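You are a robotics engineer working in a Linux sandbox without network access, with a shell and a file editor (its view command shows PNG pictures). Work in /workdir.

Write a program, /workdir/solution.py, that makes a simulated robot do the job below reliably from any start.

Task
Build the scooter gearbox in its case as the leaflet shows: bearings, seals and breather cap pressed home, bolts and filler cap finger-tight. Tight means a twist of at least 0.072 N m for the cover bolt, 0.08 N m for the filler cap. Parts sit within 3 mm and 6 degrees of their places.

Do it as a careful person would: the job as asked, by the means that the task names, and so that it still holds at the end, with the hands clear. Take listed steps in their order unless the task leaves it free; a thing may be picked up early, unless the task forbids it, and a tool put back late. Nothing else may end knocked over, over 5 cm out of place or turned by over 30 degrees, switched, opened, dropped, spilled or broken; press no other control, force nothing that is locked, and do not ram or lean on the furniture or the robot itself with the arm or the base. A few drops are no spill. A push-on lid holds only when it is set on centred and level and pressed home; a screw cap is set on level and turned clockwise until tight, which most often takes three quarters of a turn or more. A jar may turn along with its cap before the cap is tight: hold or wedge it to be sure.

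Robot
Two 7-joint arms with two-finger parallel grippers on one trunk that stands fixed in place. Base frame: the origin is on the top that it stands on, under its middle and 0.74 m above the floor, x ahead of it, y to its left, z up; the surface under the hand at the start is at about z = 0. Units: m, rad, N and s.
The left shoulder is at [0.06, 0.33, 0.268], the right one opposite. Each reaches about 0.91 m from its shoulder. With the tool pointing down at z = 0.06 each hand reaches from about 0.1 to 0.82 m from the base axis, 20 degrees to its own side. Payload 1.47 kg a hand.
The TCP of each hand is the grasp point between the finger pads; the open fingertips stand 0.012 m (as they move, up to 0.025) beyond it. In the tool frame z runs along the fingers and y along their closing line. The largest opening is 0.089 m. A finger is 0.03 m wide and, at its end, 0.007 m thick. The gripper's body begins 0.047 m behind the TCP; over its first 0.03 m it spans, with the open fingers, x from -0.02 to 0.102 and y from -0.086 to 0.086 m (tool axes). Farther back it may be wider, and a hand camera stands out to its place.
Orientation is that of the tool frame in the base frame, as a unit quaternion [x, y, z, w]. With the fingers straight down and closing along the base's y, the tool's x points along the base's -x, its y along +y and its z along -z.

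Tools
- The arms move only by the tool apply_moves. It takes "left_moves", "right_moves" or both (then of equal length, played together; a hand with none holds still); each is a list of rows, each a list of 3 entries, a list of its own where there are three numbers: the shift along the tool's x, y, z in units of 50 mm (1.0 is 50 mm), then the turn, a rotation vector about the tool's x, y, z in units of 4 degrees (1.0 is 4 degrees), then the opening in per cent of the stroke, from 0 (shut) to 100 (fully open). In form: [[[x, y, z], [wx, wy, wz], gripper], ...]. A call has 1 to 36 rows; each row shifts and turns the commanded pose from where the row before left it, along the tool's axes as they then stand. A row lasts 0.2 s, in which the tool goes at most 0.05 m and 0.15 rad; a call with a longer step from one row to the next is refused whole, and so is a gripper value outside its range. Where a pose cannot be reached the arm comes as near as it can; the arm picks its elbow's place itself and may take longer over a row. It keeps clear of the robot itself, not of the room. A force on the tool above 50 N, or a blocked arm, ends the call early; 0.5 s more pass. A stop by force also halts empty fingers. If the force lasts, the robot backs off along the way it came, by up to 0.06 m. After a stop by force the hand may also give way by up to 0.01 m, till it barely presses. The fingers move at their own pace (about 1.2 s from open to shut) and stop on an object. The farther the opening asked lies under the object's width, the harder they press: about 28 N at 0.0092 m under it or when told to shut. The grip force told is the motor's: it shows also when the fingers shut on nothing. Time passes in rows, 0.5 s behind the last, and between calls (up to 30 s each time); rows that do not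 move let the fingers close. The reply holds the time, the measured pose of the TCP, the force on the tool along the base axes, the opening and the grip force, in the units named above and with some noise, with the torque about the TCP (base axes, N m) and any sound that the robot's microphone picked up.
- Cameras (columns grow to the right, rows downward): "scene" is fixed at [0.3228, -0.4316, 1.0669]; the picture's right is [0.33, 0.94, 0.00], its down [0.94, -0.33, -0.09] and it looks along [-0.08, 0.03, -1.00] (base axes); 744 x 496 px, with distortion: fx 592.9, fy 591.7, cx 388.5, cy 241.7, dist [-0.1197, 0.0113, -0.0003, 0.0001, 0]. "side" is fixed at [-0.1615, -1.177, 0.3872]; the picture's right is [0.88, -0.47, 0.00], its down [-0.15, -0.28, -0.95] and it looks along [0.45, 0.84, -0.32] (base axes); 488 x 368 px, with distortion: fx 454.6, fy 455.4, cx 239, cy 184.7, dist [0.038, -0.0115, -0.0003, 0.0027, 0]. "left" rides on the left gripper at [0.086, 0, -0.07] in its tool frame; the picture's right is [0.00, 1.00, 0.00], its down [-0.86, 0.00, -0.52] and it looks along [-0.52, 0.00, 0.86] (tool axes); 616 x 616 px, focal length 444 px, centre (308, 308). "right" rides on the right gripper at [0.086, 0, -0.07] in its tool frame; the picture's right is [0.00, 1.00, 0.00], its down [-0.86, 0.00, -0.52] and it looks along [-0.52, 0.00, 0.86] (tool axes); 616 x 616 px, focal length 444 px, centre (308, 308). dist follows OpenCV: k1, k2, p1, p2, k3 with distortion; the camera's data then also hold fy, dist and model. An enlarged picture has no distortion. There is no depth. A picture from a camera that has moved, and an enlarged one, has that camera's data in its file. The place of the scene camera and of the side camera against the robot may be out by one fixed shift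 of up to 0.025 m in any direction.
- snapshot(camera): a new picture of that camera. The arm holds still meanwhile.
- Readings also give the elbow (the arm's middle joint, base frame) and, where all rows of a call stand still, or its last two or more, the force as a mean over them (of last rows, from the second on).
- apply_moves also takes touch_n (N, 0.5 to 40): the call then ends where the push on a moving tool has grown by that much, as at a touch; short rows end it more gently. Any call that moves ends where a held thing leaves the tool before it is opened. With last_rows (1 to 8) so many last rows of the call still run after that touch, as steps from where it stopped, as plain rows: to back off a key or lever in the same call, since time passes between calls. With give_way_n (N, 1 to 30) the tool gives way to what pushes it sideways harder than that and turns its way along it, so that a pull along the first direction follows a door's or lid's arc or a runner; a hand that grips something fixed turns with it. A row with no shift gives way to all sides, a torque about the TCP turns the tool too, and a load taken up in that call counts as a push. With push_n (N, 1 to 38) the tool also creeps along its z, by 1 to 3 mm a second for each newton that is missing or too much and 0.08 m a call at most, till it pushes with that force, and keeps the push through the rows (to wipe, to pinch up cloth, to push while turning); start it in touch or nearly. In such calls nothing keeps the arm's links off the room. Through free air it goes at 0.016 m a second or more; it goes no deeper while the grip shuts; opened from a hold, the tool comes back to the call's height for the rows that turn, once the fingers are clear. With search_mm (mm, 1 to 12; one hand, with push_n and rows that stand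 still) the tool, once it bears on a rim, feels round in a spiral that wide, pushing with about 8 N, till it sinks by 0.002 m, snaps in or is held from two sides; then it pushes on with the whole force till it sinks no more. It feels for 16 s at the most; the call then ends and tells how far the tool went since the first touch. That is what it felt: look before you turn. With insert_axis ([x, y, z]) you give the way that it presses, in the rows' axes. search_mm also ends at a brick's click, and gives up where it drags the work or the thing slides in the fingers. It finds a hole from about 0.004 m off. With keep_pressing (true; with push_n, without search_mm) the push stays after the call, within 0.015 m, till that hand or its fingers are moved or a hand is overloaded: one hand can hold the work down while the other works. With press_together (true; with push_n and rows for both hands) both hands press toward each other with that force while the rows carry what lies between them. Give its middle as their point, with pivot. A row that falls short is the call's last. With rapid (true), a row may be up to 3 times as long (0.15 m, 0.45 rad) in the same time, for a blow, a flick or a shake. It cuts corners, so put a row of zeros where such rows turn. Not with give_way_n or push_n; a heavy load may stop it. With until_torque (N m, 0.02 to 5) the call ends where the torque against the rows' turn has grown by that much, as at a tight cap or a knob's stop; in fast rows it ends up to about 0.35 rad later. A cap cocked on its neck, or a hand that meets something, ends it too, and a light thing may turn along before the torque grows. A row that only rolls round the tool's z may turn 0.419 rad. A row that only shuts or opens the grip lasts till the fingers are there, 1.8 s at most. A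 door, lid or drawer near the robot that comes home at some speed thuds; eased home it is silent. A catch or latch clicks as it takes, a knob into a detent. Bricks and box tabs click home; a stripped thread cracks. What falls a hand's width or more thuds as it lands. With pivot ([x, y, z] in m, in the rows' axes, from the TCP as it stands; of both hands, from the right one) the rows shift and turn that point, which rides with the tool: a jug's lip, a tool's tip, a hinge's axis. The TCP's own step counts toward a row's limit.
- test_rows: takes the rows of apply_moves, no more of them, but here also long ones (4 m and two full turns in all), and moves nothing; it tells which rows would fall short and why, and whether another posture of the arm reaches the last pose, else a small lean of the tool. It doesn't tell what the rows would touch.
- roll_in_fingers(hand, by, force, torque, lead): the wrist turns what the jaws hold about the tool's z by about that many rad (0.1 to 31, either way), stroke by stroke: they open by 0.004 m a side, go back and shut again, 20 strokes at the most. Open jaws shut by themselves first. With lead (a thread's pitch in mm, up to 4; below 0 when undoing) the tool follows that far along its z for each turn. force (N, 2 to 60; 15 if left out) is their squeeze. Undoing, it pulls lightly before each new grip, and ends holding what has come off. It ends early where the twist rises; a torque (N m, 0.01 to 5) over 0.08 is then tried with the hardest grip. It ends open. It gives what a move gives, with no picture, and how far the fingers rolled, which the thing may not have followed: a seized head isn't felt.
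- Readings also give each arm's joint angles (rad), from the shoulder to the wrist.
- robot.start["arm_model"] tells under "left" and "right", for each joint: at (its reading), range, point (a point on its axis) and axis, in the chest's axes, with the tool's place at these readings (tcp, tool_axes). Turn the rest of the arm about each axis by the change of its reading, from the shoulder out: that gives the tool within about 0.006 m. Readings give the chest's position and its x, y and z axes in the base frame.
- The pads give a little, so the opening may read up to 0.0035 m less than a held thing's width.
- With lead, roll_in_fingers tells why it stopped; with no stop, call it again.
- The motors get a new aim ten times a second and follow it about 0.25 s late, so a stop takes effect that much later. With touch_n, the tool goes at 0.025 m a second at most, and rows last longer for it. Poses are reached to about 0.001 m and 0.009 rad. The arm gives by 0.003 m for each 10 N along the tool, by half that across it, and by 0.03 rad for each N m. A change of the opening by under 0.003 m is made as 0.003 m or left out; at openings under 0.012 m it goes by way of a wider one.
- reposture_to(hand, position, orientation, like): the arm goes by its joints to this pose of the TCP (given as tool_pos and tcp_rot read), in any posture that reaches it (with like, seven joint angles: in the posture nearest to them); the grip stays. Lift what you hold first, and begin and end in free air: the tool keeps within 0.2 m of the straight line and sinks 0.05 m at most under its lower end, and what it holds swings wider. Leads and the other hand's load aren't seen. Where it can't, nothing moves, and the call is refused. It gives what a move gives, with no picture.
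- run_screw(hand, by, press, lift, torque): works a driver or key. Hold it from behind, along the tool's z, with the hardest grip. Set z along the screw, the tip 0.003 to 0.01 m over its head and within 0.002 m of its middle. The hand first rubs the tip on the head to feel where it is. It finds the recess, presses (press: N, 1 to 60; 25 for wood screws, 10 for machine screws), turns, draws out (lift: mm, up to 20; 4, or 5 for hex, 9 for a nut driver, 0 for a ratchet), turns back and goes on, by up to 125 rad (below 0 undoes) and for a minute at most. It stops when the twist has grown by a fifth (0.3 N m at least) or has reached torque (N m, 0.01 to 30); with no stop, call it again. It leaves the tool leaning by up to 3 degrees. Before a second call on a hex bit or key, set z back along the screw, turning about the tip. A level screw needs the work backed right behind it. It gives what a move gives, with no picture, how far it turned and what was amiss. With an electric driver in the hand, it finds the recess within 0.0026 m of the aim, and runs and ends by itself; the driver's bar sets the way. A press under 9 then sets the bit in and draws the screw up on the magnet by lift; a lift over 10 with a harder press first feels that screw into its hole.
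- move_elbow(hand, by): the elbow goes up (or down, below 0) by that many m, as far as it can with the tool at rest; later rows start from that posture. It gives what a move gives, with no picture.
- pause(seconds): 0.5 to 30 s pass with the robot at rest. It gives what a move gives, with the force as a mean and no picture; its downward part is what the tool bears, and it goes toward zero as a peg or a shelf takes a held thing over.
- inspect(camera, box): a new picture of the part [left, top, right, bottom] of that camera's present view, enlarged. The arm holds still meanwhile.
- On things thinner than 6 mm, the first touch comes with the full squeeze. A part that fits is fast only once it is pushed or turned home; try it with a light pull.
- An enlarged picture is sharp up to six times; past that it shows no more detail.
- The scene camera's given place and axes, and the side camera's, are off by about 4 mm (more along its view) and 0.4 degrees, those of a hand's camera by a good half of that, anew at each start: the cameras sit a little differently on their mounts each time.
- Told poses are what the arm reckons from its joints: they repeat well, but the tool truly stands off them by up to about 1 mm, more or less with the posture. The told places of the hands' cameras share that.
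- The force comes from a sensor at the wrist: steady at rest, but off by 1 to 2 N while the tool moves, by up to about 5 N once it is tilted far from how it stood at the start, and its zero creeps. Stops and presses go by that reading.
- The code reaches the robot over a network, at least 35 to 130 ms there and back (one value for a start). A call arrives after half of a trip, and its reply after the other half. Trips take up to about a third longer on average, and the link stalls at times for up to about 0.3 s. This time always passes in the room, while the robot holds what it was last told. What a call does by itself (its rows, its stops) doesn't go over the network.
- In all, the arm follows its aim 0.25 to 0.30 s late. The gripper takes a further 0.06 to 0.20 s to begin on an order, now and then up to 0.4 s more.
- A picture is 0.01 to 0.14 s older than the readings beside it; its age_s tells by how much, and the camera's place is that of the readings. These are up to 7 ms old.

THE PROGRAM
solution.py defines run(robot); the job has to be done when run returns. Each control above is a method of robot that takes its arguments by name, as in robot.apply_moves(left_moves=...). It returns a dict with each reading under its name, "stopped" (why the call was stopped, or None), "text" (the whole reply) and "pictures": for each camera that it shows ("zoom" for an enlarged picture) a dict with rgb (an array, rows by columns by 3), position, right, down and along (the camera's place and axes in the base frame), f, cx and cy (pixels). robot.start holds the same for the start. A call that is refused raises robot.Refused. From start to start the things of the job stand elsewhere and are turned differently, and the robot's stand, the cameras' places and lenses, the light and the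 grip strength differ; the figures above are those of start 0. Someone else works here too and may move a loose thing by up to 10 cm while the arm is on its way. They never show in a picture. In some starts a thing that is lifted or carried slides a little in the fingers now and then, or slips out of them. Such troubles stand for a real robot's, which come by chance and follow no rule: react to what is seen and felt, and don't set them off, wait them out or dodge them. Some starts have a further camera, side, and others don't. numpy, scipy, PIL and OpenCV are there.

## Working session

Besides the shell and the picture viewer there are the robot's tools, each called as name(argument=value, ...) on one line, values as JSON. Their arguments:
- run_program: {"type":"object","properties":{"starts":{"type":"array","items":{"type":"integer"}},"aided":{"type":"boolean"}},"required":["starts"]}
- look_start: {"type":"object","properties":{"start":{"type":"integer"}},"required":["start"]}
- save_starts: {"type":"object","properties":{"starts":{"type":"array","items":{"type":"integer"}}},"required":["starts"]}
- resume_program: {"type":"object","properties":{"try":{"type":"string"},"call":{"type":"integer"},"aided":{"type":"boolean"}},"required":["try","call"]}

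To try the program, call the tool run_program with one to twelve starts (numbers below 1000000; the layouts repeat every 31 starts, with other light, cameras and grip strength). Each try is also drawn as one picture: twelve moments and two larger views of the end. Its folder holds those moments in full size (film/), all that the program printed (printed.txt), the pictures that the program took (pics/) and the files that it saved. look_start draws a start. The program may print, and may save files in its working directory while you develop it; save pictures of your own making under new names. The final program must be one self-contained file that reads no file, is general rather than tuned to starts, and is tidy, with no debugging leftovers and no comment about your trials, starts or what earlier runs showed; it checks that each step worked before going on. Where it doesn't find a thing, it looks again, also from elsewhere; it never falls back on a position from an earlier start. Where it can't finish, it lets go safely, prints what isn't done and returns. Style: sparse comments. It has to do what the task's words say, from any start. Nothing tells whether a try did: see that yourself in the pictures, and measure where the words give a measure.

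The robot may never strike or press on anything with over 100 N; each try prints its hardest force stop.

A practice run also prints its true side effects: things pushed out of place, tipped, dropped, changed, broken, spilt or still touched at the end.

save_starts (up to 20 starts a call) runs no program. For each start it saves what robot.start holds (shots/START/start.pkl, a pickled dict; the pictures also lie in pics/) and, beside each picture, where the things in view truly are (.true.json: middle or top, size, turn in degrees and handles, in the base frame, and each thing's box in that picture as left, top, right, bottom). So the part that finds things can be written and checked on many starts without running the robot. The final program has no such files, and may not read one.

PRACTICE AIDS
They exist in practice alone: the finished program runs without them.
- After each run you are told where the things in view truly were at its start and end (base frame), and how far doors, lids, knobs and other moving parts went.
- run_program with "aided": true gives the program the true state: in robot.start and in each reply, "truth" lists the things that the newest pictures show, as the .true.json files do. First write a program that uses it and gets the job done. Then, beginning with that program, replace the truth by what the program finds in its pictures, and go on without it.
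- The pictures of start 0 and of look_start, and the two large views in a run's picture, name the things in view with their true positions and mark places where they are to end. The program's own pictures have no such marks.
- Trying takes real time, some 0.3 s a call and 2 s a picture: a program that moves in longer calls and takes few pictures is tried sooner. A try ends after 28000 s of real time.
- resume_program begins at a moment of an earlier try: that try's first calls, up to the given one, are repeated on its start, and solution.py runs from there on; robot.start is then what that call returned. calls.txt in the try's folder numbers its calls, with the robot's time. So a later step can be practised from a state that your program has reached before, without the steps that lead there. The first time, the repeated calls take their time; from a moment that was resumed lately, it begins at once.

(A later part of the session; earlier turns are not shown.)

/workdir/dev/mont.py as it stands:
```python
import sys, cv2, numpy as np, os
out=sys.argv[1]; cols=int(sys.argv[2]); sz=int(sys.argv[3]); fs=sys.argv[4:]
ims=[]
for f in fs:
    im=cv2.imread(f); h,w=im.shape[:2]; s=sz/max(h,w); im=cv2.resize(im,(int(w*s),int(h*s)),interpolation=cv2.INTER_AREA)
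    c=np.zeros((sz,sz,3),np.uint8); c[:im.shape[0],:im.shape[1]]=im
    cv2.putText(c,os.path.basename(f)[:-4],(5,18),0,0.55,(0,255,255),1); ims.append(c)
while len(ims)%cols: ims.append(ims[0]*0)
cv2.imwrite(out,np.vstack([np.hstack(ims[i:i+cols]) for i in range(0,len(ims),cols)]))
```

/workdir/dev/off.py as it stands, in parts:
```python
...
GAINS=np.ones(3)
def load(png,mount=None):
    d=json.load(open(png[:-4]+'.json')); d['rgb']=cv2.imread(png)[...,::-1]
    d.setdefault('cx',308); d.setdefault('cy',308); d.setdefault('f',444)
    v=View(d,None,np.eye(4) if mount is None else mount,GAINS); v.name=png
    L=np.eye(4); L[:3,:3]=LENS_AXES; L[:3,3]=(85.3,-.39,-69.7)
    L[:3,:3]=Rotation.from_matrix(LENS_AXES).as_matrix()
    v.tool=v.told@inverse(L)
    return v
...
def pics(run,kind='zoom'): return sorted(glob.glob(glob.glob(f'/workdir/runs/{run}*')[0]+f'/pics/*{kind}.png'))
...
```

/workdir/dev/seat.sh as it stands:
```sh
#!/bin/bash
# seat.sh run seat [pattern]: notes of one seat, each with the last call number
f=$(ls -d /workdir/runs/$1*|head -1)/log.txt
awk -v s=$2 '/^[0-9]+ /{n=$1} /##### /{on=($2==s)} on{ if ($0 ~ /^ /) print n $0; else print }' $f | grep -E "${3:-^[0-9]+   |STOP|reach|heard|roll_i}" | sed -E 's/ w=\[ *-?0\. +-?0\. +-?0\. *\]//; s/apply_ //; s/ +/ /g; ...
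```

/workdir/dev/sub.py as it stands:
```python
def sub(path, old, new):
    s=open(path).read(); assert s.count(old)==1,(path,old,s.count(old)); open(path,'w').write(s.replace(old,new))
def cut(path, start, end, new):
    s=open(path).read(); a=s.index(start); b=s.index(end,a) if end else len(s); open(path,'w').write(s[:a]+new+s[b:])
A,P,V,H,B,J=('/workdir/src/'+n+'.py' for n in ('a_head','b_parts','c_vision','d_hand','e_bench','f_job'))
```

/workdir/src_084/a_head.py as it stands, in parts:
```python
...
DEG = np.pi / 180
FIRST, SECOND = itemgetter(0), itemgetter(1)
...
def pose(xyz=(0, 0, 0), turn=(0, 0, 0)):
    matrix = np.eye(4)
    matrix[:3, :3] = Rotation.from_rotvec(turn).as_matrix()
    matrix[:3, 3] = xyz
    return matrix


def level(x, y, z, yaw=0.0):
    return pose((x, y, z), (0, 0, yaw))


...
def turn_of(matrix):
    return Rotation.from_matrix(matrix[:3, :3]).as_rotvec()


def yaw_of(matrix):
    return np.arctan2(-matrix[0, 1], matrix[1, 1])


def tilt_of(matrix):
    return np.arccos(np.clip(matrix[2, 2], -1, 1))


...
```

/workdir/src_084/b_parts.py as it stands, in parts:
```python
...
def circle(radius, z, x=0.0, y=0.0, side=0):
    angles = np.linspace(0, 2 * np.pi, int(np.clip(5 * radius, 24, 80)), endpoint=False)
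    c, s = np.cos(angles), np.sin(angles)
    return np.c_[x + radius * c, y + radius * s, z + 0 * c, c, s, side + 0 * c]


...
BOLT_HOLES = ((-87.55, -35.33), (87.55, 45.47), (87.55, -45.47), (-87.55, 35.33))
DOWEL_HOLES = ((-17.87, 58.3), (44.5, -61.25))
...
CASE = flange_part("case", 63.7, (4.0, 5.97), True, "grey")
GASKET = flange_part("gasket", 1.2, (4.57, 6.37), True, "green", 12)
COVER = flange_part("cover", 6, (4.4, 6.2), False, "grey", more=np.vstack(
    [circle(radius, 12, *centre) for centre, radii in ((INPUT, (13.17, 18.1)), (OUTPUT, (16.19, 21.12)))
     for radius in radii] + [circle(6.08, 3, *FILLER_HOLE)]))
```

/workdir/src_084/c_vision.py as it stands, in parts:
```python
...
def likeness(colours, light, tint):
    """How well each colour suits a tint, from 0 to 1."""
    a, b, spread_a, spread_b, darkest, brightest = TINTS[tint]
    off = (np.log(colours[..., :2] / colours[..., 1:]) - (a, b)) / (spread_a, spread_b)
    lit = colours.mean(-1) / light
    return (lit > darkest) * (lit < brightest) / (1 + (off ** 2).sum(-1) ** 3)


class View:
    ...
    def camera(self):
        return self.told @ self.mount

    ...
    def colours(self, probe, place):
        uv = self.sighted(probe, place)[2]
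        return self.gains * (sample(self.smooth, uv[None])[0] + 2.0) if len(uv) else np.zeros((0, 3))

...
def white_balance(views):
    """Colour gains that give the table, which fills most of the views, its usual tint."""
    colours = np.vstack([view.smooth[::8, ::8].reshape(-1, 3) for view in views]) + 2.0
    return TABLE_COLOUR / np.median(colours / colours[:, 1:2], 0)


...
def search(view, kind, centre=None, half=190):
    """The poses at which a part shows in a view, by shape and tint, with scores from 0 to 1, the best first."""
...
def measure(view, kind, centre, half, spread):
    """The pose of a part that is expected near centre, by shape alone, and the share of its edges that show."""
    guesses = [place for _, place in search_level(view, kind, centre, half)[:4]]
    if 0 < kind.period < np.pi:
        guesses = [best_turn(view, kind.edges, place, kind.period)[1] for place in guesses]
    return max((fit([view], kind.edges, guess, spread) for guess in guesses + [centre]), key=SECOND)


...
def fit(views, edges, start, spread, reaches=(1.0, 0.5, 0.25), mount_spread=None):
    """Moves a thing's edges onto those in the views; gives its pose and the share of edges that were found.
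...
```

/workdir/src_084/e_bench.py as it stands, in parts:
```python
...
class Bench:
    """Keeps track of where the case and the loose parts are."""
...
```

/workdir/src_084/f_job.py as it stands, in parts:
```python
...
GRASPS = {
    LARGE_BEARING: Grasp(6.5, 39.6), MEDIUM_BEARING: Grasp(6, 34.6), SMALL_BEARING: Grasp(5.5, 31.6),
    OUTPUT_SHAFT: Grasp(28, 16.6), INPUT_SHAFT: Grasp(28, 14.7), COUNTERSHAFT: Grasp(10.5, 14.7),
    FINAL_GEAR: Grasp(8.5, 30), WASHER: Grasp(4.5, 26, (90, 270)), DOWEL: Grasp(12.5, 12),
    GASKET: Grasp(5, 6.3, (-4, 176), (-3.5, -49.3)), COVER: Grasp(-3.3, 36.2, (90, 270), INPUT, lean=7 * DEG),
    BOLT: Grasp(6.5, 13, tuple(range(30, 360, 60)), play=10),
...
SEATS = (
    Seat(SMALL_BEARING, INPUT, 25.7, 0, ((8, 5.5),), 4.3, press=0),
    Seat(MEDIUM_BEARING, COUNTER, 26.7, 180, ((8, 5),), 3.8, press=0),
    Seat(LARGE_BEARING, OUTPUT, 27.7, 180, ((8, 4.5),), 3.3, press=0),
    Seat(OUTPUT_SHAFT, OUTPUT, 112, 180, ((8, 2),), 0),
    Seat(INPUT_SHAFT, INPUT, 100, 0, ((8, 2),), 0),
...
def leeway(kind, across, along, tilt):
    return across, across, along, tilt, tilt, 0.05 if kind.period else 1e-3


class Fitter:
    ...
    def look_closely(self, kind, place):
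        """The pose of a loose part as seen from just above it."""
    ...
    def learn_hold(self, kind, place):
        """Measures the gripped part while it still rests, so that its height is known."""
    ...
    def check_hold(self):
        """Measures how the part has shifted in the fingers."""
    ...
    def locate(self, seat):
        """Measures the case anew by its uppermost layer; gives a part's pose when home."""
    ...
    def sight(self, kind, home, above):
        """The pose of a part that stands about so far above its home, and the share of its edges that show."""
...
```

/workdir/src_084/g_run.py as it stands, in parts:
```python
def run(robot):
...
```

```bash
cd /workdir && cat > dev/tidyoff.py <<'E'
exec(open('/workdir/dev/off.py').read())
for n in ('e_bench','f_job'): exec(compile(open(f'/workdir/src/{n}.py').read(),n,'exec'))
def fmt(a): return f'{a:.2f}' if isinstance(a,(float,np.floating)) else str(a)
QUIET=[False]
def dbg(*a):
    if not QUIET[0]: print('   ',*map(fmt,a))
class Tidy:
    def __init__(s,name):
        s.dir=glob.glob(f'/workdir/runs/{name}*')[0]
        s.pics={int(os.path.basename(p).split('_')[0]):p for p in glob.glob(s.dir+'/pics/*.png') if not os.path.basename(p).startswith('000_')}
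        s.order=sorted(s.pics); s.mount=np.eye(4)
        c=f'/tmp/cal_{os.path.basename(s.dir)}.pkl'
        if os.path.exists(c): m,s.case,s.gains=pickle.load(open(c,'rb')); s.mount[:]=m; GAINS[:]=s.gains; return
        GAINS[:]=1; s.gains=white_balance([s.view(n) for n in s.order[:14]]); GAINS[:]=s.gains
        ns=[n for n in s.order if 'right' in s.pics[n]][:8]
        views=[s.view(n) for n in ns]; x,y=views[0].tool[:2,3]
        places=[place for view in views[:4] for _,place in search(view,CASE,level(x,y,CASE.top),30)[:1]]
        case=level(*np.mean(places,0)[:2,3],CASE.top,yaw_of(places[0]))
        offsets=[(case-place)[:3,3]@view.camera[:3,:3] for view,place in zip(views,places)]
        s.mount[:]=s.mount@pose(np.mean(offsets,0))
        for count,reaches in ((4,(3,2,1,0.5)),(8,(1.5,1,0.6))):
            case,share=fit(views[:count],CASE.edges,case,(5,5,0.01,0.005,0.005,0.03),reaches,(3,3,5,0.01,0.01,1e-6))
        s.case=case; pickle.dump((s.mount.copy(),case,s.gains),open(c,'wb'))
    def view(s,n): return load(s.pics[n],s.mount)
    def pos(s,n): return 1000*np.array(json.load(open(s.pics[n][:-4]+'.json'))['position'])
class FakeHand:
    left_at=None
    def __init__(s,run): s.run=run
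    def at(s,n): s.v=s.run.view(n); s.pose=s.v.tool; return s
    def view(s,*a): return s.v
    def view_of(s,*a): return s.v
def fitter(run):
    f=Fitter.__new__(Fitter); f.hand=FakeHand(run); f.bench=Bench(f.hand); f.bench.case=run.case; return f
E
cat > /tmp/a.py <<'E'
exec(open('/workdir/dev/tidyoff.py').read())
r=Tidy('084_start826'); print(r.case[:3,3],yaw_of(r.case)/DEG,r.mount[:3,3],turn_of(r.mount)/DEG)
f=fitter(r); seat=SEATS[10]; f.kind=GASKET; f.grasp=GRASPS[GASKET]
ims=[]
def go(look,ref,steps):
    f.hand.at(look); p=search(f.hand.v,GASKET)[0][1]; p=level(*p[:2,3],GASKET.top,yaw_of(p))
    p=f.look_closely(GASKET,p); f.hand.at(ref); f.learn_hold(GASKET,p); print('held',f.held[:3,3],yaw_of(f.held)/DEG)
    for n in steps:
        f.hand.at(n); print(n)
        if 'zoom' in r.pics[n]:
            f.check_hold(); w=f.hand.pose@f.held; print('   gasket at',w[:3,3],yaw_of(w)/DEG,w[:2,2]/DEG, 'yaw in hand',yaw_of(f.held)/DEG)
        else:
            h=f.locate(seat); print('   home',h[:3,3],yaw_of(h)/DEG)
go(548,552,(555,556,558,559,576,585))
go(717,721,(724,725,727,728))
f.hand.at(743); home=r.case@level(0,0,seat.height-CASE.top); f.sight(GASKET,home,0)
E
time python /tmp/a.py
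```

```text
[ 240.13 -430.21   63.7 ] -89.96442100495017 [-0.15  0.07  1.82] [ 0.02 -0.04 -0.03]
    look gasket [ 0.   -0.   -0.13] -0.13 0.11 0.95
    ref [  0.02 -49.6   19.54] [ -0.13 -49.44  19.54] [  0.14 -49.43  18.88] [ 0.28 -0.09] 0.61
held [ -0.13 -49.44  19.54] 176.06726320715651
555
    wide 0.37 0.60
    hold [ -0.13 -49.44  19.54] [ 0.78  0.05 -3.  ] 1.41 [2.31 0.06] 0.60
   gasket at [ 239.59 -431.23  130.95] -89.52035067368466 [-0.39 -2.06] yaw in hand 175.69000672564727
556
    locate [ 0.37 -0.08 -0.04] 0.00 0.56
   home [ 240.5  -430.29   65.26] -89.95974696816445
558
    hold [  0.91 -49.38  15.88] [ 0.02 -0.01 -0.16] 0.09 [ 2.58 -0.71] 0.65
   gasket at [ 239.64 -430.76   80.49] -89.99228301692757 [ 0.82 -0.46] yaw in hand 175.65180317988737
559
    locate [0.1  0.09 0.2 ] 0.03 0.44
   home [ 240.23 -430.12   65.5 ] -89.93289897865819
576
    hold [  0.93 -49.39  15.73] [-0.   -0.01  0.04] -0.03 [ 2.57 -0.79] 0.66
   gasket at [ 240.3  -429.89   79.97] -89.96552090670248 [ 0.07 -0.09] yaw in hand 175.64731236994334
585
    hold [  0.93 -49.4   15.77] [-0.02  0.02 -0.11] 0.08 [ 2.57 -0.65] 0.64
   gasket at [ 239.83 -430.63   80.97] -89.93216479672702 [-0.05 -0.09] yaw in hand 175.6360688421105
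    look gasket [-0.   -0.01 -0.04] -0.04 0.11 0.96
    ref [ -0.42 -49.29  19.75] [ -0.26 -49.43  19.75] [ -0.06 -49.42  19.27] [-0.06 -0.06] 0.66
held [ -0.26 -49.43  19.75] 176.1156552774254
724
    hold [ -0.26 -49.43  19.75] [-0.   -0.02  0.11] -0.07 [ 0.03 -0.11] 0.63
   gasket at [ 238.23 -429.09  126.35] -89.81319917132078 [-0.09 -0.2 ] yaw in hand 175.93294052535828
725
    locate [0.36 0.29 0.33] 0.01 0.52
   home [ 240.49 -429.91   65.63] -89.95058741053312
727
    hold [ -0.06 -49.44  19.38] [-0.15  0.02  0.01] 0.09 [-0.01 -0.12] 0.66
   gasket at [ 240.55 -430.61   80.74] -90.25029040565893 [-0.04 -0.19] yaw in hand 175.94556298159526
728
    locate [-0.07 -0.01  0.18] 0.02 0.54
   home [ 240.06 -430.22   65.48] -89.94731830874436
    sight gasket [ 0.39 -0.01 -1.43] [0.03 0.02] 0.43
real	0m4.356s
user	0m4.574s
sys	0m0.204s
```

```bash
cd /workdir && grep -h "sight gasket" runs/05[1-9]*/log.txt runs/06*/log.txt runs/07*/log.txt runs/08*/log.txt 2>/dev/null | tr -s ' ' | sed 's/sight gasket//' | paste - - - | cut -c1-200; echo; grep -h "sight cover" runs/05[1-9]*/log.txt runs/06*/log.txt 2>/dev/null | tr -s ' ' | sed 's/sight cover//' | paste - - - | cut -c1-200; W=170 bash dev/seat.sh 053_start769 10 | tail -32
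```

```text
  [ 0.15 0.34 -0.1 ] [-0.13 -0.07] 0.85	  [ 0.24 0.34 -0.08] [ 0.02 -0.2 ] 0.77	  [-0.2 -0.17 -0.26] [ 0.09 -0.04] 0.74
  [ 0.05 -0.16 -0.19] [0.16 0.17] 0.79	  [ 0.15 0.02 -0.1 ] [ 0.04 -0.07] 0.78	  [-0.05 -0.17 -0.09] [0.05 0.19] 0.80
  [ 0.55 0.06 -0.03] [ 0.08 -0.03] 0.77	  [-0.01 -0.26 -0.21] [ 0.15 -0.01] 0.83	  [ 0.94 0.56 -0.64] [-0.05 0.06] 0.77
  [ 0.69 -0.28 0.01] [0.06 0.07] 0.73	  [ 0.01 0.34 -0.39] [ 0.05 -0.05] 0.83	  [ 0.18 -0.28 -0.29] [-0.04 0.01] 0.78
  [ 0.02 -0.12 -0.19] [-0.05 -0.01] 0.81	  [ 0.36 0.23 -0.58] [-0.05 -0.01] 0.76	  [-0.18 -0.2 -0.04] [0.05 0.07] 0.77
  [ 0.25 -0.24 -0.47] [-0.09 -0.02] 0.80	  [ 0.3 -0.14 0.15] [0.07 0.06] 0.80	  [-0.36 -0.33 -0.41] [ 0.17 -0.01] 0.78
  [ 0.25 -0.42 -0.07] [-0.02 0.11] 0.82	  [-0.44 -0.18 -0.16] [ 0. -0.08] 0.84	

  [-0.64 0.29 0.47] [-0.08 -0.17] 0.90	  [-0.02 0.44 -0.43] [ 0.07 -0.59] 0.93	  [0.04 0.04 0.58] [-0.03 0.11] 0.87
  [ 1.01 0.78 -0.25] [ 0.02 -0.05] 0.86	  [-0.21 0.25 -0.01] [ 0.05 -0.03] 0.85	  [0.05 0.45 0.01] [-0.04 -0.03] 0.87
  [0.1 0.19 0.15] [-0. -0.03] 0.87	  [-0.62 -0.3 -0.07] [-0.03 0.03] 0.87	  [0.04 0.31 0.32] [-0.08 -0.05] 0.84
  [0.91 0.43 0.03] [-0.13 -0.07] 0.90	  [0.02 0.14 0.31] [ 0.04 -0.05] 0.86	  [-0.04 0.23 0.9 ] [0.02 0.09] 0.87
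  [-0.35 0.39 -0.02] [-0.02 -0.1 ] 0.87	  [-0.43 0.42 0.1 ] [-0.03 0. ] 0.87	  [0.67 0.69 0.23] [ 0.03 -0.04] 0.83
  [0.35 0.34 0.3 ] [-0.09 0.02] 0.87	  [0.59 0.95 0.21] [ 0.08 -0.03] 0.85	  [0.56 0.24 0.44] [-0.08 -0.02] 0.86
438 ##### 10 gasket
438 found [386.9 -140.94 12.6 ] 0.00
438 usual 15 0.00
443 look gasket [-0.64 -2.68 -0.4 ] -0.40 0.14 0.92
446 grip 6.40 [-0.54 -0.4 0.79] [0.2 0.3 0.3]
447 ref [-0.61 -49.98 20.33] [-0.55 -49.27 20.32] [-0.39 -49.23 19.91] [0.07 0.07] 0.72 0.74
448 carry [95. 155. 194. 214. 214. 214. 214. 214. 214. 214. 214. 214. 214. 214.] 36.25
450 hold [-0.55 -49.27 20.32] [-0.11 -0.03 0.19] -0.05 [0.2 0.1] 0.65
451 locate [-0.23 -0.15 -0.39] -0.11 0.59
453 wide 0.58 0.60
453 hold [-0.5 -49.25 20.1 ] [-0.05 -0. 0.68] -0.41 [0.13 -0.83] 0.58
454 locate [-0.12 0.1 0.07] 0.07 0.51
455 lined [0.35 -0.01 1.13]
461 fed 5.03 [0.3 0. -0.1]
465 sight gasket [0.01 0.34 -0.39] [0.05 -0.05] 0.83
```

```bash
cd /workdir && sed -n '727,744p' runs/084_start826/calls.txt | paste - - - - ; python - <<'E'
exec(open('/workdir/dev/tidyoff.py').read())
r=Tidy('084_start831')
print(' | '.join(f"{n} {r.pos(n).round().astype(int)}" for n in r.order if 480<n<800))
E
ls -la --time-style=full-iso runs/084_start826/pics/{548_zoom,743_zoom,982_zoom}.png
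```

```text
727 891.6 s apply_moves	728 892.4 s apply_moves	729 893.2 s apply_moves	730 895.6 s apply_moves
731 896.4 s apply_moves	732 897.2 s apply_moves	733 898.0 s apply_moves	734 898.8 s apply_moves
735 899.6 s apply_moves	736 900.5 s apply_moves	737 901.3 s apply_moves	738 902.3 s apply_moves
739 903.9 s apply_moves	740 903.9 s inspect	741 905.0 s apply_moves	742 905.8 s apply_moves
743 906.8 s apply_moves	744 907.6 s apply_moves		
486 [  67 -767  156] | 490 [  68 -765   99] | 494 [  97 -498  180] | 495 [  97 -498  180] | 497 [  97 -498  168] | 498 [  97 -498  168] | 522 [  96 -497  214] | 528 [ 334 -227  217] | 532 [ 331 -226  102] | 535 [ 185 -513  217] | 536 [ 185 -513  218] | 538 [ 183 -509  169] | 539 [ 183 -509  169] | 549 [ 183 -508  169] | 566 [ 184 -509  168] | 574 [ 183 -508  168] | 587 [ 184 -509  168] | 603 [ 184 -509  169] | 616 [ 183 -511  167] | 623 [ 182 -508  165] | 630 [ 184 -511  166] | 647 [ 180 -509  165] | 653 [ 180 -512  164] | 658 [ 184 -511  163] | 661 [ 329 -225  201] | 694 [ 333 -225  217] | 698 [ 334 -225  102] | 701 [ 188 -511  218] | 702 [ 188 -511  218] | 705 [ 187 -511  170] | 706 [ 187 -511  170] | 720 [ 187 -511  256] | 727 [316 -95 199] | 731 [314 -97  92] | 734 [ 336 -372  221] | 735 [ 336 -372  221] | 738 [ 336 -372  209] | 739 [ 337 -372  209] | 774 [ 337 -372  250] | 782 [ 418 -742  176] | 786 [ 408 -743  125] | 796 [ 241 -421  210] | 797 [ 241 -421  210] | 799 [ 241 -421  200]
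-rw-r--r-- 1 agent agent 413620 1970-01-01 00:00:00.000000000 +0000 runs/084_start826/pics/548_zoom.png
-rw-r--r-- 1 agent agent 456011 1970-01-01 00:00:00.000000000 +0000 runs/084_start826/pics/743_zoom.png
-rw-r--r-- 1 agent agent 414074 1970-01-01 00:00:00.000000000 +0000 runs/084_start826/pics/982_zoom.png
```

```bash
cd /workdir && cat > /tmp/b.py <<'E'
exec(open('/workdir/dev/tidyoff.py').read())
QUIET[0]=True
seat=SEATS[10]
for d in sorted(glob.glob('runs/084_*')+glob.glob('runs/061_*')+glob.glob('runs/070_*')):
    r=Tidy(os.path.basename(d)); f=fitter(r); f.grasp=GRASPS[GASKET]
    home=r.case@level(0,0,seat.height-CASE.top)
    for n in r.order:
        if n>1100 or 'zoom' not in r.pics[n]: continue
        p=r.pos(n)
        if abs(p[2]-255)<5 and abs(p[0]-r.case[0,3]+50)<14 and abs(abs(p[1]+427)-85)<8:
            f.hand.at(n); pl,sh=f.sight(GASKET,home,0); v=f.hand.v
            out=[measure(v,GASKET,pose((0,0,z))@home,6,leeway(GASKET,2,2,0.05)) for z in (0,4,8)]
            q,s2=max(out,key=SECOND)
            g=[likeness(v.colours(circle(9,0,*c),home),100,'green').mean() for c in DOWEL_HOLES+BOLT_HOLES]
            print(d[-7:],n,(pl-home)[:3,3],f'{sh:.2f} |',(q-home)[:3,3],f'{tilt_of(q)/DEG:.1f} {(yaw_of(q)-yaw_of(home))/DEG:.1f}',np.array([o[1] for o in out]),np.array(g))
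E
time python /tmp/b.py
```

```text
tart810 589 [0.58 0.46 0.18] 0.79 | [0.59 0.47 0.15] 0.1 0.0 [0.78 0.78 0.43] [0.74 1.   0.73 1.   1.   1.  ]
tart811 514 [ 0.81  0.28 -0.28] 0.79 | [ 0.82  0.28 -0.34] 0.1 0.2 [0.79 0.79 0.37] [0.75 1.   0.78 1.   1.   1.  ]
tart812 507 [ 0.27 -0.26 -0.3 ] 0.81 | [ 0.27 -0.26 -0.3 ] 0.2 -0.4 [0.81 0.81 0.41] [0.76 1.   0.68 1.   1.   1.  ]
tart813 531 [-0.14  0.07 -0.47] 0.81 | [-0.14  0.07 -0.47] 0.1 0.1 [0.81 0.81 0.41] [0.74 1.   0.65 1.   1.   1.  ]
tart814 511 [0.9  0.48 0.04] 0.82 | [0.91 0.48 0.02] 0.2 -0.0 [0.81 0.81 0.42] [0.76 1.   0.85 1.   1.   1.  ]
tart815 501 [-0.65 -0.19 -0.44] 0.81 | [-0.65 -0.19 -0.44] 0.2 0.1 [0.81 0.81 0.43] [0.74 1.   0.7  1.   1.   1.  ]
tart816 589 [-0.26 -0.14 -0.19] 0.79 | [-0.26 -0.14 -0.19] 0.1 -0.0 [0.79 0.79 0.41] [0.74 1.   0.61 1.   1.   1.  ]
tart817 509 [ 1.19  0.04 -0.36] 0.74 | [ 1.21  0.04 -0.36] 0.1 -0.3 [0.75 0.75 0.37] [0.75 1.   0.64 1.   1.   0.99]
tart818 605 [ 0.19  0.02 -0.44] 0.81 | [ 0.18  0.02 -0.44] 0.1 -0.2 [0.81 0.81 0.43] [0.75 1.   0.71 1.   1.   1.  ]
tart819 520 [ 0.27 -0.09 -0.13] 0.82 | [ 0.27 -0.09 -0.13] 0.1 -0.2 [0.82 0.82 0.44] [0.75 1.   0.69 1.   1.   1.  ]
tart820 506 [-0.84  0.32 -2.77] 0.31 | [-2.79 -0.14 -1.07] 0.5 -0.2 [0.78 0.78 0.44] [0.5  0.77 0.59 0.77 0.88 0.61]
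tart821 523 [ 0.49 -0.42 -0.17] 0.77 | [ 0.53 -0.46 -0.26] 0.2 0.2 [0.76 0.76 0.37] [0.75 1.   0.72 1.   1.   1.  ]
tart822 494 [-0.49 -1.12 -0.21] 0.79 | [-0.5  -1.17 -0.18] 0.1 -0.0 [0.8  0.8  0.42] [0.74 1.   0.69 1.   1.   0.94]
tart823 860 [ 0.08  0.38 -0.43] 0.83 | [ 0.08  0.38 -0.43] 0.1 -0.0 [0.83 0.83 0.45] [0.74 1.   0.69 1.   1.   1.  ]
tart824 509 [ 0.87  0.07 -0.17] 0.76 | [ 0.88  0.07 -0.19] 0.0 -0.0 [0.77 0.77 0.38] [0.75 1.   0.86 1.   1.   1.  ]
tart825 537 [ 0.65 -0.16 -0.24] 0.76 | [ 0.65 -0.17 -0.24] 0.1 -0.2 [0.77 0.77 0.39] [0.75 1.   0.89 1.   1.   1.  ]
tart826 743 [ 0.39 -0.01 -1.43] 0.43 | [ 2.26 -2.13  5.83] 4.8 -2.1 [0.43 0.83 0.82] [0.49 1.   0.39 0.72 1.   0.48]
tart827 572 [ 0.92  0.38 -0.4 ] 0.73 | [ 0.93  0.38 -0.4 ] 0.0 -0.2 [0.73 0.73 0.36] [0.74 1.   1.   1.   1.   1.  ]
tart828 484 [0.25 0.1  0.03] 0.83 | [0.25 0.1  0.03] 0.2 0.1 [0.83 0.83 0.42] [0.74 1.   0.67 1.   1.   1.  ]
tart829 529 [ 0.58 -0.06 -0.43] 0.80 | [ 0.59 -0.06 -0.44] 0.1 0.2 [0.8  0.8  0.44] [0.75 1.   0.65 1.   1.   1.  ]
tart830 525 [ 0.58 -0.11 -0.18] 0.76 | [ 0.59 -0.11 -0.2 ] 0.1 -0.1 [0.77 0.77 0.42] [0.75 1.   0.9  1.   1.   1.  ]
tart831 720 [ 0.66  0.06 -0.77] 0.73 | [ 0.67  0.06 -0.77] 0.1 -0.4 [0.73 0.73 0.37] [0.75 1.   1.   1.   1.   1.  ]
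tart832 525 [-0.34  0.2  -0.45] 0.79 | [-0.34  0.2  -0.45] 0.0 0.1 [0.79 0.79 0.4 ] [0.74 1.   0.74 1.   1.   1.  ]
tart833 631 [ 1.    0.69 -0.01] 0.78 | [ 1.    0.69 -0.01] 0.1 -0.0 [0.78 0.78 0.37] [0.76 1.   0.74 1.   1.   1.  ]
tart834 515 [-0.19  0.15 -0.56] 0.81 | [-0.19  0.15 -0.56] 0.0 -0.3 [0.81 0.81 0.44] [0.74 1.   0.65 1.   1.   1.  ]
tart835 522 [ 0.09  0.24 -0.32] 0.82 | [ 0.09  0.24 -0.33] 0.0 -0.3 [0.82 0.82 0.45] [0.75 1.   0.74 1.   1.   1.  ]
real	0m34.689s
user	0m38.499s
sys	0m0.984s
```

```bash
cd /workdir && sed -e "s/084_start826/084_start831/; s/^go(548.*/go(528,532,(535,536,538,539,549,566,574,587,603,616,623,630,647,653,658))/; s/^go(717.*/go(694,698,(701,702,705,706))/; s/at(743)/at(720)/" /tmp/a.py > /tmp/a2.py && python /tmp/a2.py | grep -v "^[0-9]*$" | cut -c1-150; P=runs/084_start831/pics; python dev/mont.py /tmp/m831.png 4 390 $P/532_zoom.png $P/535_zoom.png $P/549_zoom.png $P/658_zoom.png; python - <<'E'
exec(open('/workdir/dev/tidyoff.py').read())
for s in (819,820,821):
    r=Tidy(f'061_start{s}'); print(r.case[:3,3], r.mount[:3,3], [n for n in r.order if 'right' in r.pics[n]][:18])
E
```

```text
[ 240.12 -430.74   63.7 ] -90.0509136221819 [ 2.29  1.5  -0.55] [-0.05 -0.06 -0.03]
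    look gasket [ 0.02 -0.04 -0.6 ] -0.60 0.12 0.87
    ref [ -0.59 -50.03  19.84] [ -0.34 -49.34  19.83] [ -0.12 -49.32  19.28] [ 0.32 -0.04] 0.64
held [ -0.34 -49.34  19.83] 176.399526270042
    wide 0.38 0.48
    hold [ -0.34 -49.34  19.83] [ 0.77 -0.02 -2.59] 1.16 [ 2.19 -0.94] 0.48
   gasket at [ 239.51 -432.05  130.59] -89.46235999944066 [ 0.5  -1.74] yaw in hand 175.864520271862
    locate [ 0.41  0.1  -0.41] -0.02 0.57
   home [ 240.52 -430.65   64.89] -90.07261993069116
    wide 0.53 0.49
    hold [  0.66 -49.35  16.68] [-0.03 -0.02 -0.03] 0.04 [ 2.64 -1.61] 0.53
   gasket at [ 239.38 -431.16   80.49] -89.95922972154209 [ 0.54 -0.73] yaw in hand 175.79878881741664
    locate [ 0.25  0.01 -0.  ] -0.01 0.47
   home [ 240.37 -430.74   65.3 ] -90.06205664500241
    wide 0.54 0.53
    hold [  0.63 -49.37  16.66] [-0.02  0.01  0.02] 0.00 [ 2.66 -1.6 ] 0.54
   gasket at [ 240.4  -431.43   80.15] -89.99222844800619 [ 0.09 -0.18] yaw in hand 175.8015656810757
    hold [  0.61 -49.36  16.68] [ 0.02 -0.01  0.1 ] -0.08 [ 2.23 -1.78] 0.55
   gasket at [ 240.81 -432.44   79.57] -90.04668383448656 [0.28 0.23] yaw in hand 175.8481018301746
    wide 0.54 0.48
    hold [  0.63 -49.37  16.78] [-0.05  0.03  0.04] 0.01 [ 2.23 -1.74] 0.54
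   gasket at [ 241.04 -430.29   80.3 ] -89.96370648687567 [-0.33 -0.22] yaw in hand 175.78304254941855
    wide 0.54 0.48
    hold [  0.58 -49.33  16.81] [ 0.05  0.   -0.06] 0.00 [ 2.17 -1.71] 0.54
   gasket at [ 241.86 -431.5    80.23] -90.04135155321529 [-0.19  0.04] yaw in hand 175.81181365489786
    wide 0.54 0.48
    hold [  0.63 -49.33  16.76] [-0.01 -0.   -0.11] 0.08 [ 2.15 -1.52] 0.54
   gasket at [ 241.53 -432.12   81.14] -90.05149508679908 [-0.4   0.03] yaw in hand 175.81005004646627
    hold [  0.62 -49.34  16.65] [ 0.03 -0.   -0.11] 0.05 [ 1.61 -1.53] 0.55
   gasket at [ 239.7  -433.32   79.38] -90.04988366063832 [0.11 0.49] yaw in hand 175.82498788482346
    hold [  0.65 -49.34  16.54] [-0.08 -0.02  0.19] -0.07 [ 1.51 -1.74] 0.55
   gasket at [ 240.06 -428.78   78.27] -90.06756185234654 [-0.21 -0.33] yaw in hand 175.8197442618527
    wide 0.51 0.47
    hold [  0.57 -49.36  16.72] [0.04 0.01 0.41] -0.30 [ 0.93 -2.23] 0.51
   gasket at [ 241.49 -432.13   79.08] -90.12168181917713 [0.31 0.2 ] yaw in hand 175.84697531189948
    hold [  0.61 -49.35  17.13] [ 0.01 -0.01 -0.31] 0.19 [ 0.73 -2.06] 0.58
   gasket at [ 238.9  -429.63   79.6 ] -90.12054830743605 [-0.38 -0.07] yaw in hand 175.84097681070332
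    hold [  0.62 -49.36  16.82] [ 0.05  0.03 -0.72] 0.43 [-0.55 -1.34] 0.64
   gasket at [ 238.54 -431.94   79.93] -90.2317058587371 [-0.96  1.08] yaw in hand 175.91382381467636
    wide 0.54 0.54
    hold [  0.68 -49.33  16.1 ] [-0.1  -0.02  1.02] -0.60 [-0.48 -2.34] 0.54
   gasket at [ 241.77 -429.29   78.35] -90.14777568345887 [ 0.62 -0.23] yaw in hand 175.8666933778814
    look gasket [ 0.02 -0.05 -0.51] -0.51 0.12 0.87
    ref [  0.59 -49.08  18.77] [  0.54 -49.32  18.76] [  0.63 -49.3   18.52] [0.26 0.24] 0.71
held [  0.54 -49.32  18.76] 176.09454724386566
    hold [  0.54 -49.32  18.76] [-0.07 -0.09  0.21] -0.09 [0.42 0.21] 0.63
   gasket at [ 241.93 -430.8   128.17] -89.88137153382958 [ 0.28 -0.05] yaw in hand 175.92336843222043
    locate [ 0.45  0.35 -0.21] -0.03 0.57
   home [ 240.57 -430.39   65.09] -90.079765156558
    wide 0.54 0.62
    hold [  0.55 -49.39  18.73] [-0.1   0.01  0.82] -0.46 [ 0.41 -0.8 ] 0.54
   gasket at [ 241.51 -430.43   79.97] -89.83711220368428 [ 0.88 -0.06] yaw in hand 175.912920321892
    locate [ 0.25  0.32 -0.24] -0.05 0.51
   home [ 240.37 -430.43   65.06] -90.0986936823802
    sight gasket [ 0.66  0.06 -0.77] [-0.07 -0.  ] 0.73
[ 289.67 -430.41   63.7 ] [ 1.17 -0.85 -3.15] [42, 45, 47, 50, 52, 55, 57, 60, 77, 81, 125, 128, 164, 167, 208, 211, 240, 244]
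[ 291.07 -429.48   63.7 ] [ 1.46 -0.93 -0.81] [42, 45, 47, 50, 52, 54, 57, 60, 79, 82, 124, 127, 169, 172, 208, 211, 242, 246]
[ 240.27 -430.71   63.7 ] [ 1.27 -1.14  1.38] [44, 46, 49, 51, 53, 56, 59, 61, 80, 84, 119, 123, 160, 163, 201, 204, 240, 243]
```

View /tmp/m831.png

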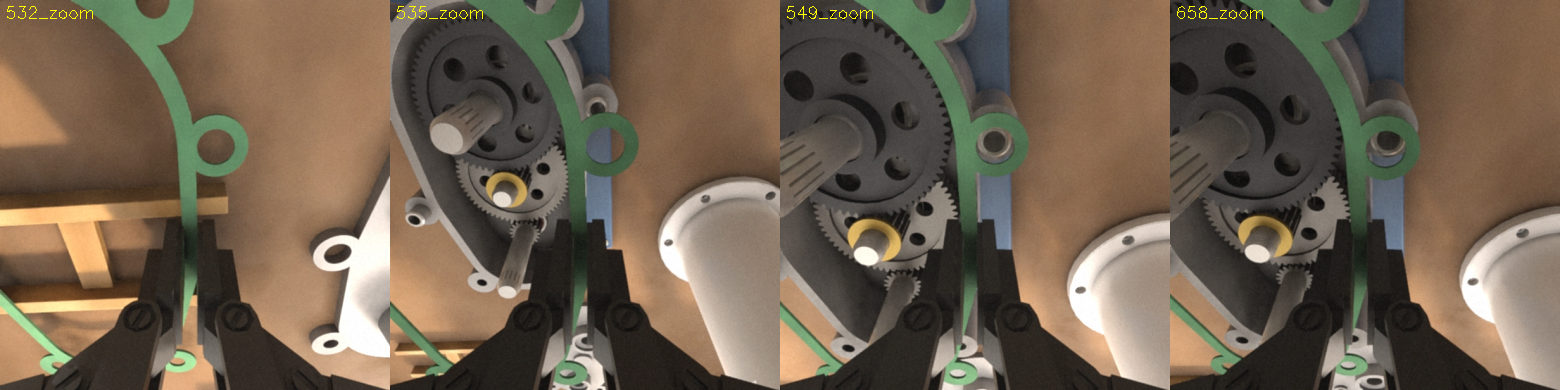

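```bash
cd /workdir && cat > /tmp/c.py <<'E'
exec(open('/workdir/dev/tidyoff.py').read())
QUIET[0]=True
for d in sorted(glob.glob('runs/084_*')+glob.glob('runs/061_*')+glob.glob('runs/070_*')):
    r=Tidy(os.path.basename(d)); f=fitter(r); f.grasp=GRASPS[GASKET]; f.kind=GASKET
    o=r.order
    i=[i for i,n in enumerate(o) if n>300 and abs(r.pos(n)[2]-102)<3 and r.pos(n)[1]>-300][0]
    f.hand.at(o[i-1]); p=search(f.hand.v,GASKET)[0][1]; p=f.look_closely(GASKET,level(*p[:2,3],GASKET.top,yaw_of(p)))
    f.hand.at(o[i]); f.learn_hold(GASKET,p); s0=f.seen
    f.hand.at(o[i+1]); f.check_hold()
    txt=open(d+'/printed.txt').read()
    # cover confirm
    seat=SEATS[11]; home=r.case@level(0,0,seat.height-CASE.top); cv=''
    for n in o[i:i+40]:
        q=r.pos(n)
        if abs(q[2]-250)<4 and abs(q[1]+372)<8 and 'zoom' in r.pics[n]:
            seen=f.seen; f.hand.at(n); pl,sh=f.sight(COVER,home,0); m,s2=measure(f.hand.v,COVER,pose((0,0,4))@home,6,leeway(COVER,2,2,.05))
            cv=f'cover {(pl-home)[2,3]:.1f} {sh:.2f} | {(m-home)[2,3]:.1f} {tilt_of(m)/DEG:.1f} {s2:.2f}'
    print(d[-3:],p[:2,3].round(),round(r.case[0,3]),(f.seen-s0)[:3,3],(f.seen-s0)[:2,2]/DEG,'slips',txt.count('slipped'),cv)
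E
time python /tmp/c.py
```

```text
810 [ 362. -115.] 240 [-0.01 -0.03  0.12] [ 0.07 -0.03] slips 0 cover -0.0 0.90 | -0.0 0.1 0.90
811 [ 362. -118.] 240 [-0.03 -0.03  0.13] [ 0.06 -0.  ] slips 0 cover -0.3 0.86 | -0.3 0.1 0.86
812 [ 430. -162.] 290 [-0.06 -0.04  0.14] [ 0.08 -0.02] slips 0 cover -0.1 0.87 | -0.1 0.2 0.87
813 [ 340. -104.] 240 [-0.03 -0.01  0.11] [ 0.05 -0.01] slips 3 cover -0.1 0.89 | -0.1 0.0 0.88
814 [ 369. -168.] 240 [-0.02 -0.05  0.13] [ 0.07 -0.01] slips 0 cover -0.3 0.87 | -0.3 0.2 0.87
815 [ 386. -111.] 290 [-0.06 -0.04  0.16] [ 0.07 -0.03] slips 0 cover 0.1 0.85 | 0.1 0.1 0.85
816 [ 392. -153.] 240 [-0.08 -0.06  0.18] [0.1  0.03] slips 1 cover -0.4 0.87 | -0.4 0.2 0.87
817 [ 433. -176.] 290 [-0.04 -0.05  0.16] [0.08 0.01] slips 0 cover 0.0 0.88 | 0.0 0.1 0.88
818 [ 426. -123.] 290 [-0.11 -0.06  0.22] [ 0.13 -0.01] slips 1 cover -0.3 0.87 | -0.3 0.1 0.87
819 [ 417. -177.] 290 [-0.04 -0.06  0.16] [ 0.09 -0.07] slips 0 cover -0.2 0.85 | -0.2 0.0 0.85
820 [ 385. -128.] 291 [-0.08 -0.06  0.21] [0.09 0.02] slips 0 cover -0.5 0.86 | -0.5 0.3 0.86
821 [ 430. -155.] 240 [-0.   -0.04  0.06] [ 0.04 -0.01] slips 0 cover -0.0 0.88 | -0.0 0.1 0.88
822 [ 428. -124.] 290 [-0.02 -0.06  0.16] [ 0.1  -0.02] slips 0 cover -0.2 0.85 | -0.2 0.1 0.85
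823 [ 348. -141.] 240 [-0.06 -0.03  0.12] [ 0.07 -0.04] slips 1 cover -0.3 0.87 | -0.3 0.1 0.87
824 [ 379. -151.] 240 [-0.16 -0.05  0.21] [0.12 0.01] slips 2 cover -0.2 0.87 | -0.2 0.1 0.87
825 [ 395. -149.] 240 [-0.04 -0.05  0.16] [ 0.11 -0.02] slips 1 cover -0.3 0.86 | -0.3 0.1 0.86
826 [ 397. -176.] 240 [ 0.78  0.05 -3.  ] [2.02 0.15] slips 1 
827 [ 471. -135.] 290 [-0.07 -0.05  0.32] [ 0.19 -0.08] slips 1 cover 0.1 0.84 | 0.1 0.1 0.84
828 [ 451. -137.] 291 [-0.06 -0.02  0.18] [ 0.12 -0.01] slips 0 cover 0.3 0.88 | 0.3 0.2 0.88
829 [ 383. -161.] 240 [-0.05 -0.04  0.17] [0.08 0.04] slips 0 cover 0.2 0.86 | 0.2 0.1 0.86
830 [ 428. -140.] 290 [-0.07 -0.05  0.22] [0.13 0.01] slips 0 cover -0.1 0.87 | -0.1 0.0 0.87
831 [ 387. -144.] 240 [ 0.77 -0.02 -2.59] [ 1.87 -0.89] slips 1 cover -0.2 0.85 | -0.2 0.2 0.85
832 [ 448. -170.] 290 [-0.07 -0.08  0.22] [0.13 0.  ] slips 0 cover -0.1 0.84 | -0.1 0.0 0.84
833 [ 375. -162.] 240 [-0.08 -0.04  0.19] [0.11 0.04] slips 3 cover 0.1 0.88 | 0.1 0.1 0.88
834 [ 384. -178.] 240 [-0.05 -0.05  0.13] [0.05 0.01] slips 0 cover -0.1 0.87 | -0.1 0.2 0.87
835 [ 367. -144.] 240 [-0.13 -0.    0.13] [ 0.1  -0.01] slips 0 cover -0.3 0.87 | -0.3 0.1 0.87
real	0m17.433s
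user	0m16.218s
sys	0m0.699s
```

```bash
cd /workdir && python - <<'E'
exec(open('/workdir/dev/tidyoff.py').read())
r=Tidy('084_start826')
L=[l.split() for l in open(r.dir+'/calls.txt') if l[0].isdigit()]
pc=[int(l[0]) for l in L if l[3] in ('inspect','snapshot')]
print(len(pc),len(r.order))
m=dict(zip(pc,r.order))
a=[c for c in pc if m.get(c)==724][0]
print(' | '.join(f"{l[0]} {l[1]} {l[3][:5]} {m.get(int(l[0]),'')}" for l in L[a-2:a+30]))
print([ (c,m[c]) for c in pc if 540<m.get(c,0)<560])
E
grep -n "cut\|def sub" dev/sub.py
```

```text
401 401
674 833.6 apply  | 675 833.6 inspe 724 | 676 833.7 snaps 725 | 677 836.7 apply  | 678 836.7 inspe 727 | 679 836.8 snaps 728 | 680 837.9 apply  | 681 838.7 apply  | 682 839.7 apply  | 683 840.5 apply  | 684 841.3 apply  | 685 842.1 apply  | 686 842.9 apply  | 687 843.7 apply  | 688 844.5 apply  | 689 845.4 apply  | 690 846.6 apply  | 691 848.0 apply  | 692 849.8 apply  | 693 849.8 inspe 743 | 694 851.3 apply  | 695 852.3 apply  | 696 853.5 repos  | 697 858.6 repos  | 698 861.1 repos  | 699 862.3 apply  | 700 862.3 inspe 750 | 701 866.8 apply  | 702 868.9 apply  | 703 870.3 apply  | 704 870.3 inspe 754 | 705 872.2 apply 
[(498, 543), (503, 548), (507, 552), (510, 555), (511, 556), (513, 558), (514, 559)]
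1:def sub(path, old, new):
3:def cut(path, start, end, new):
```

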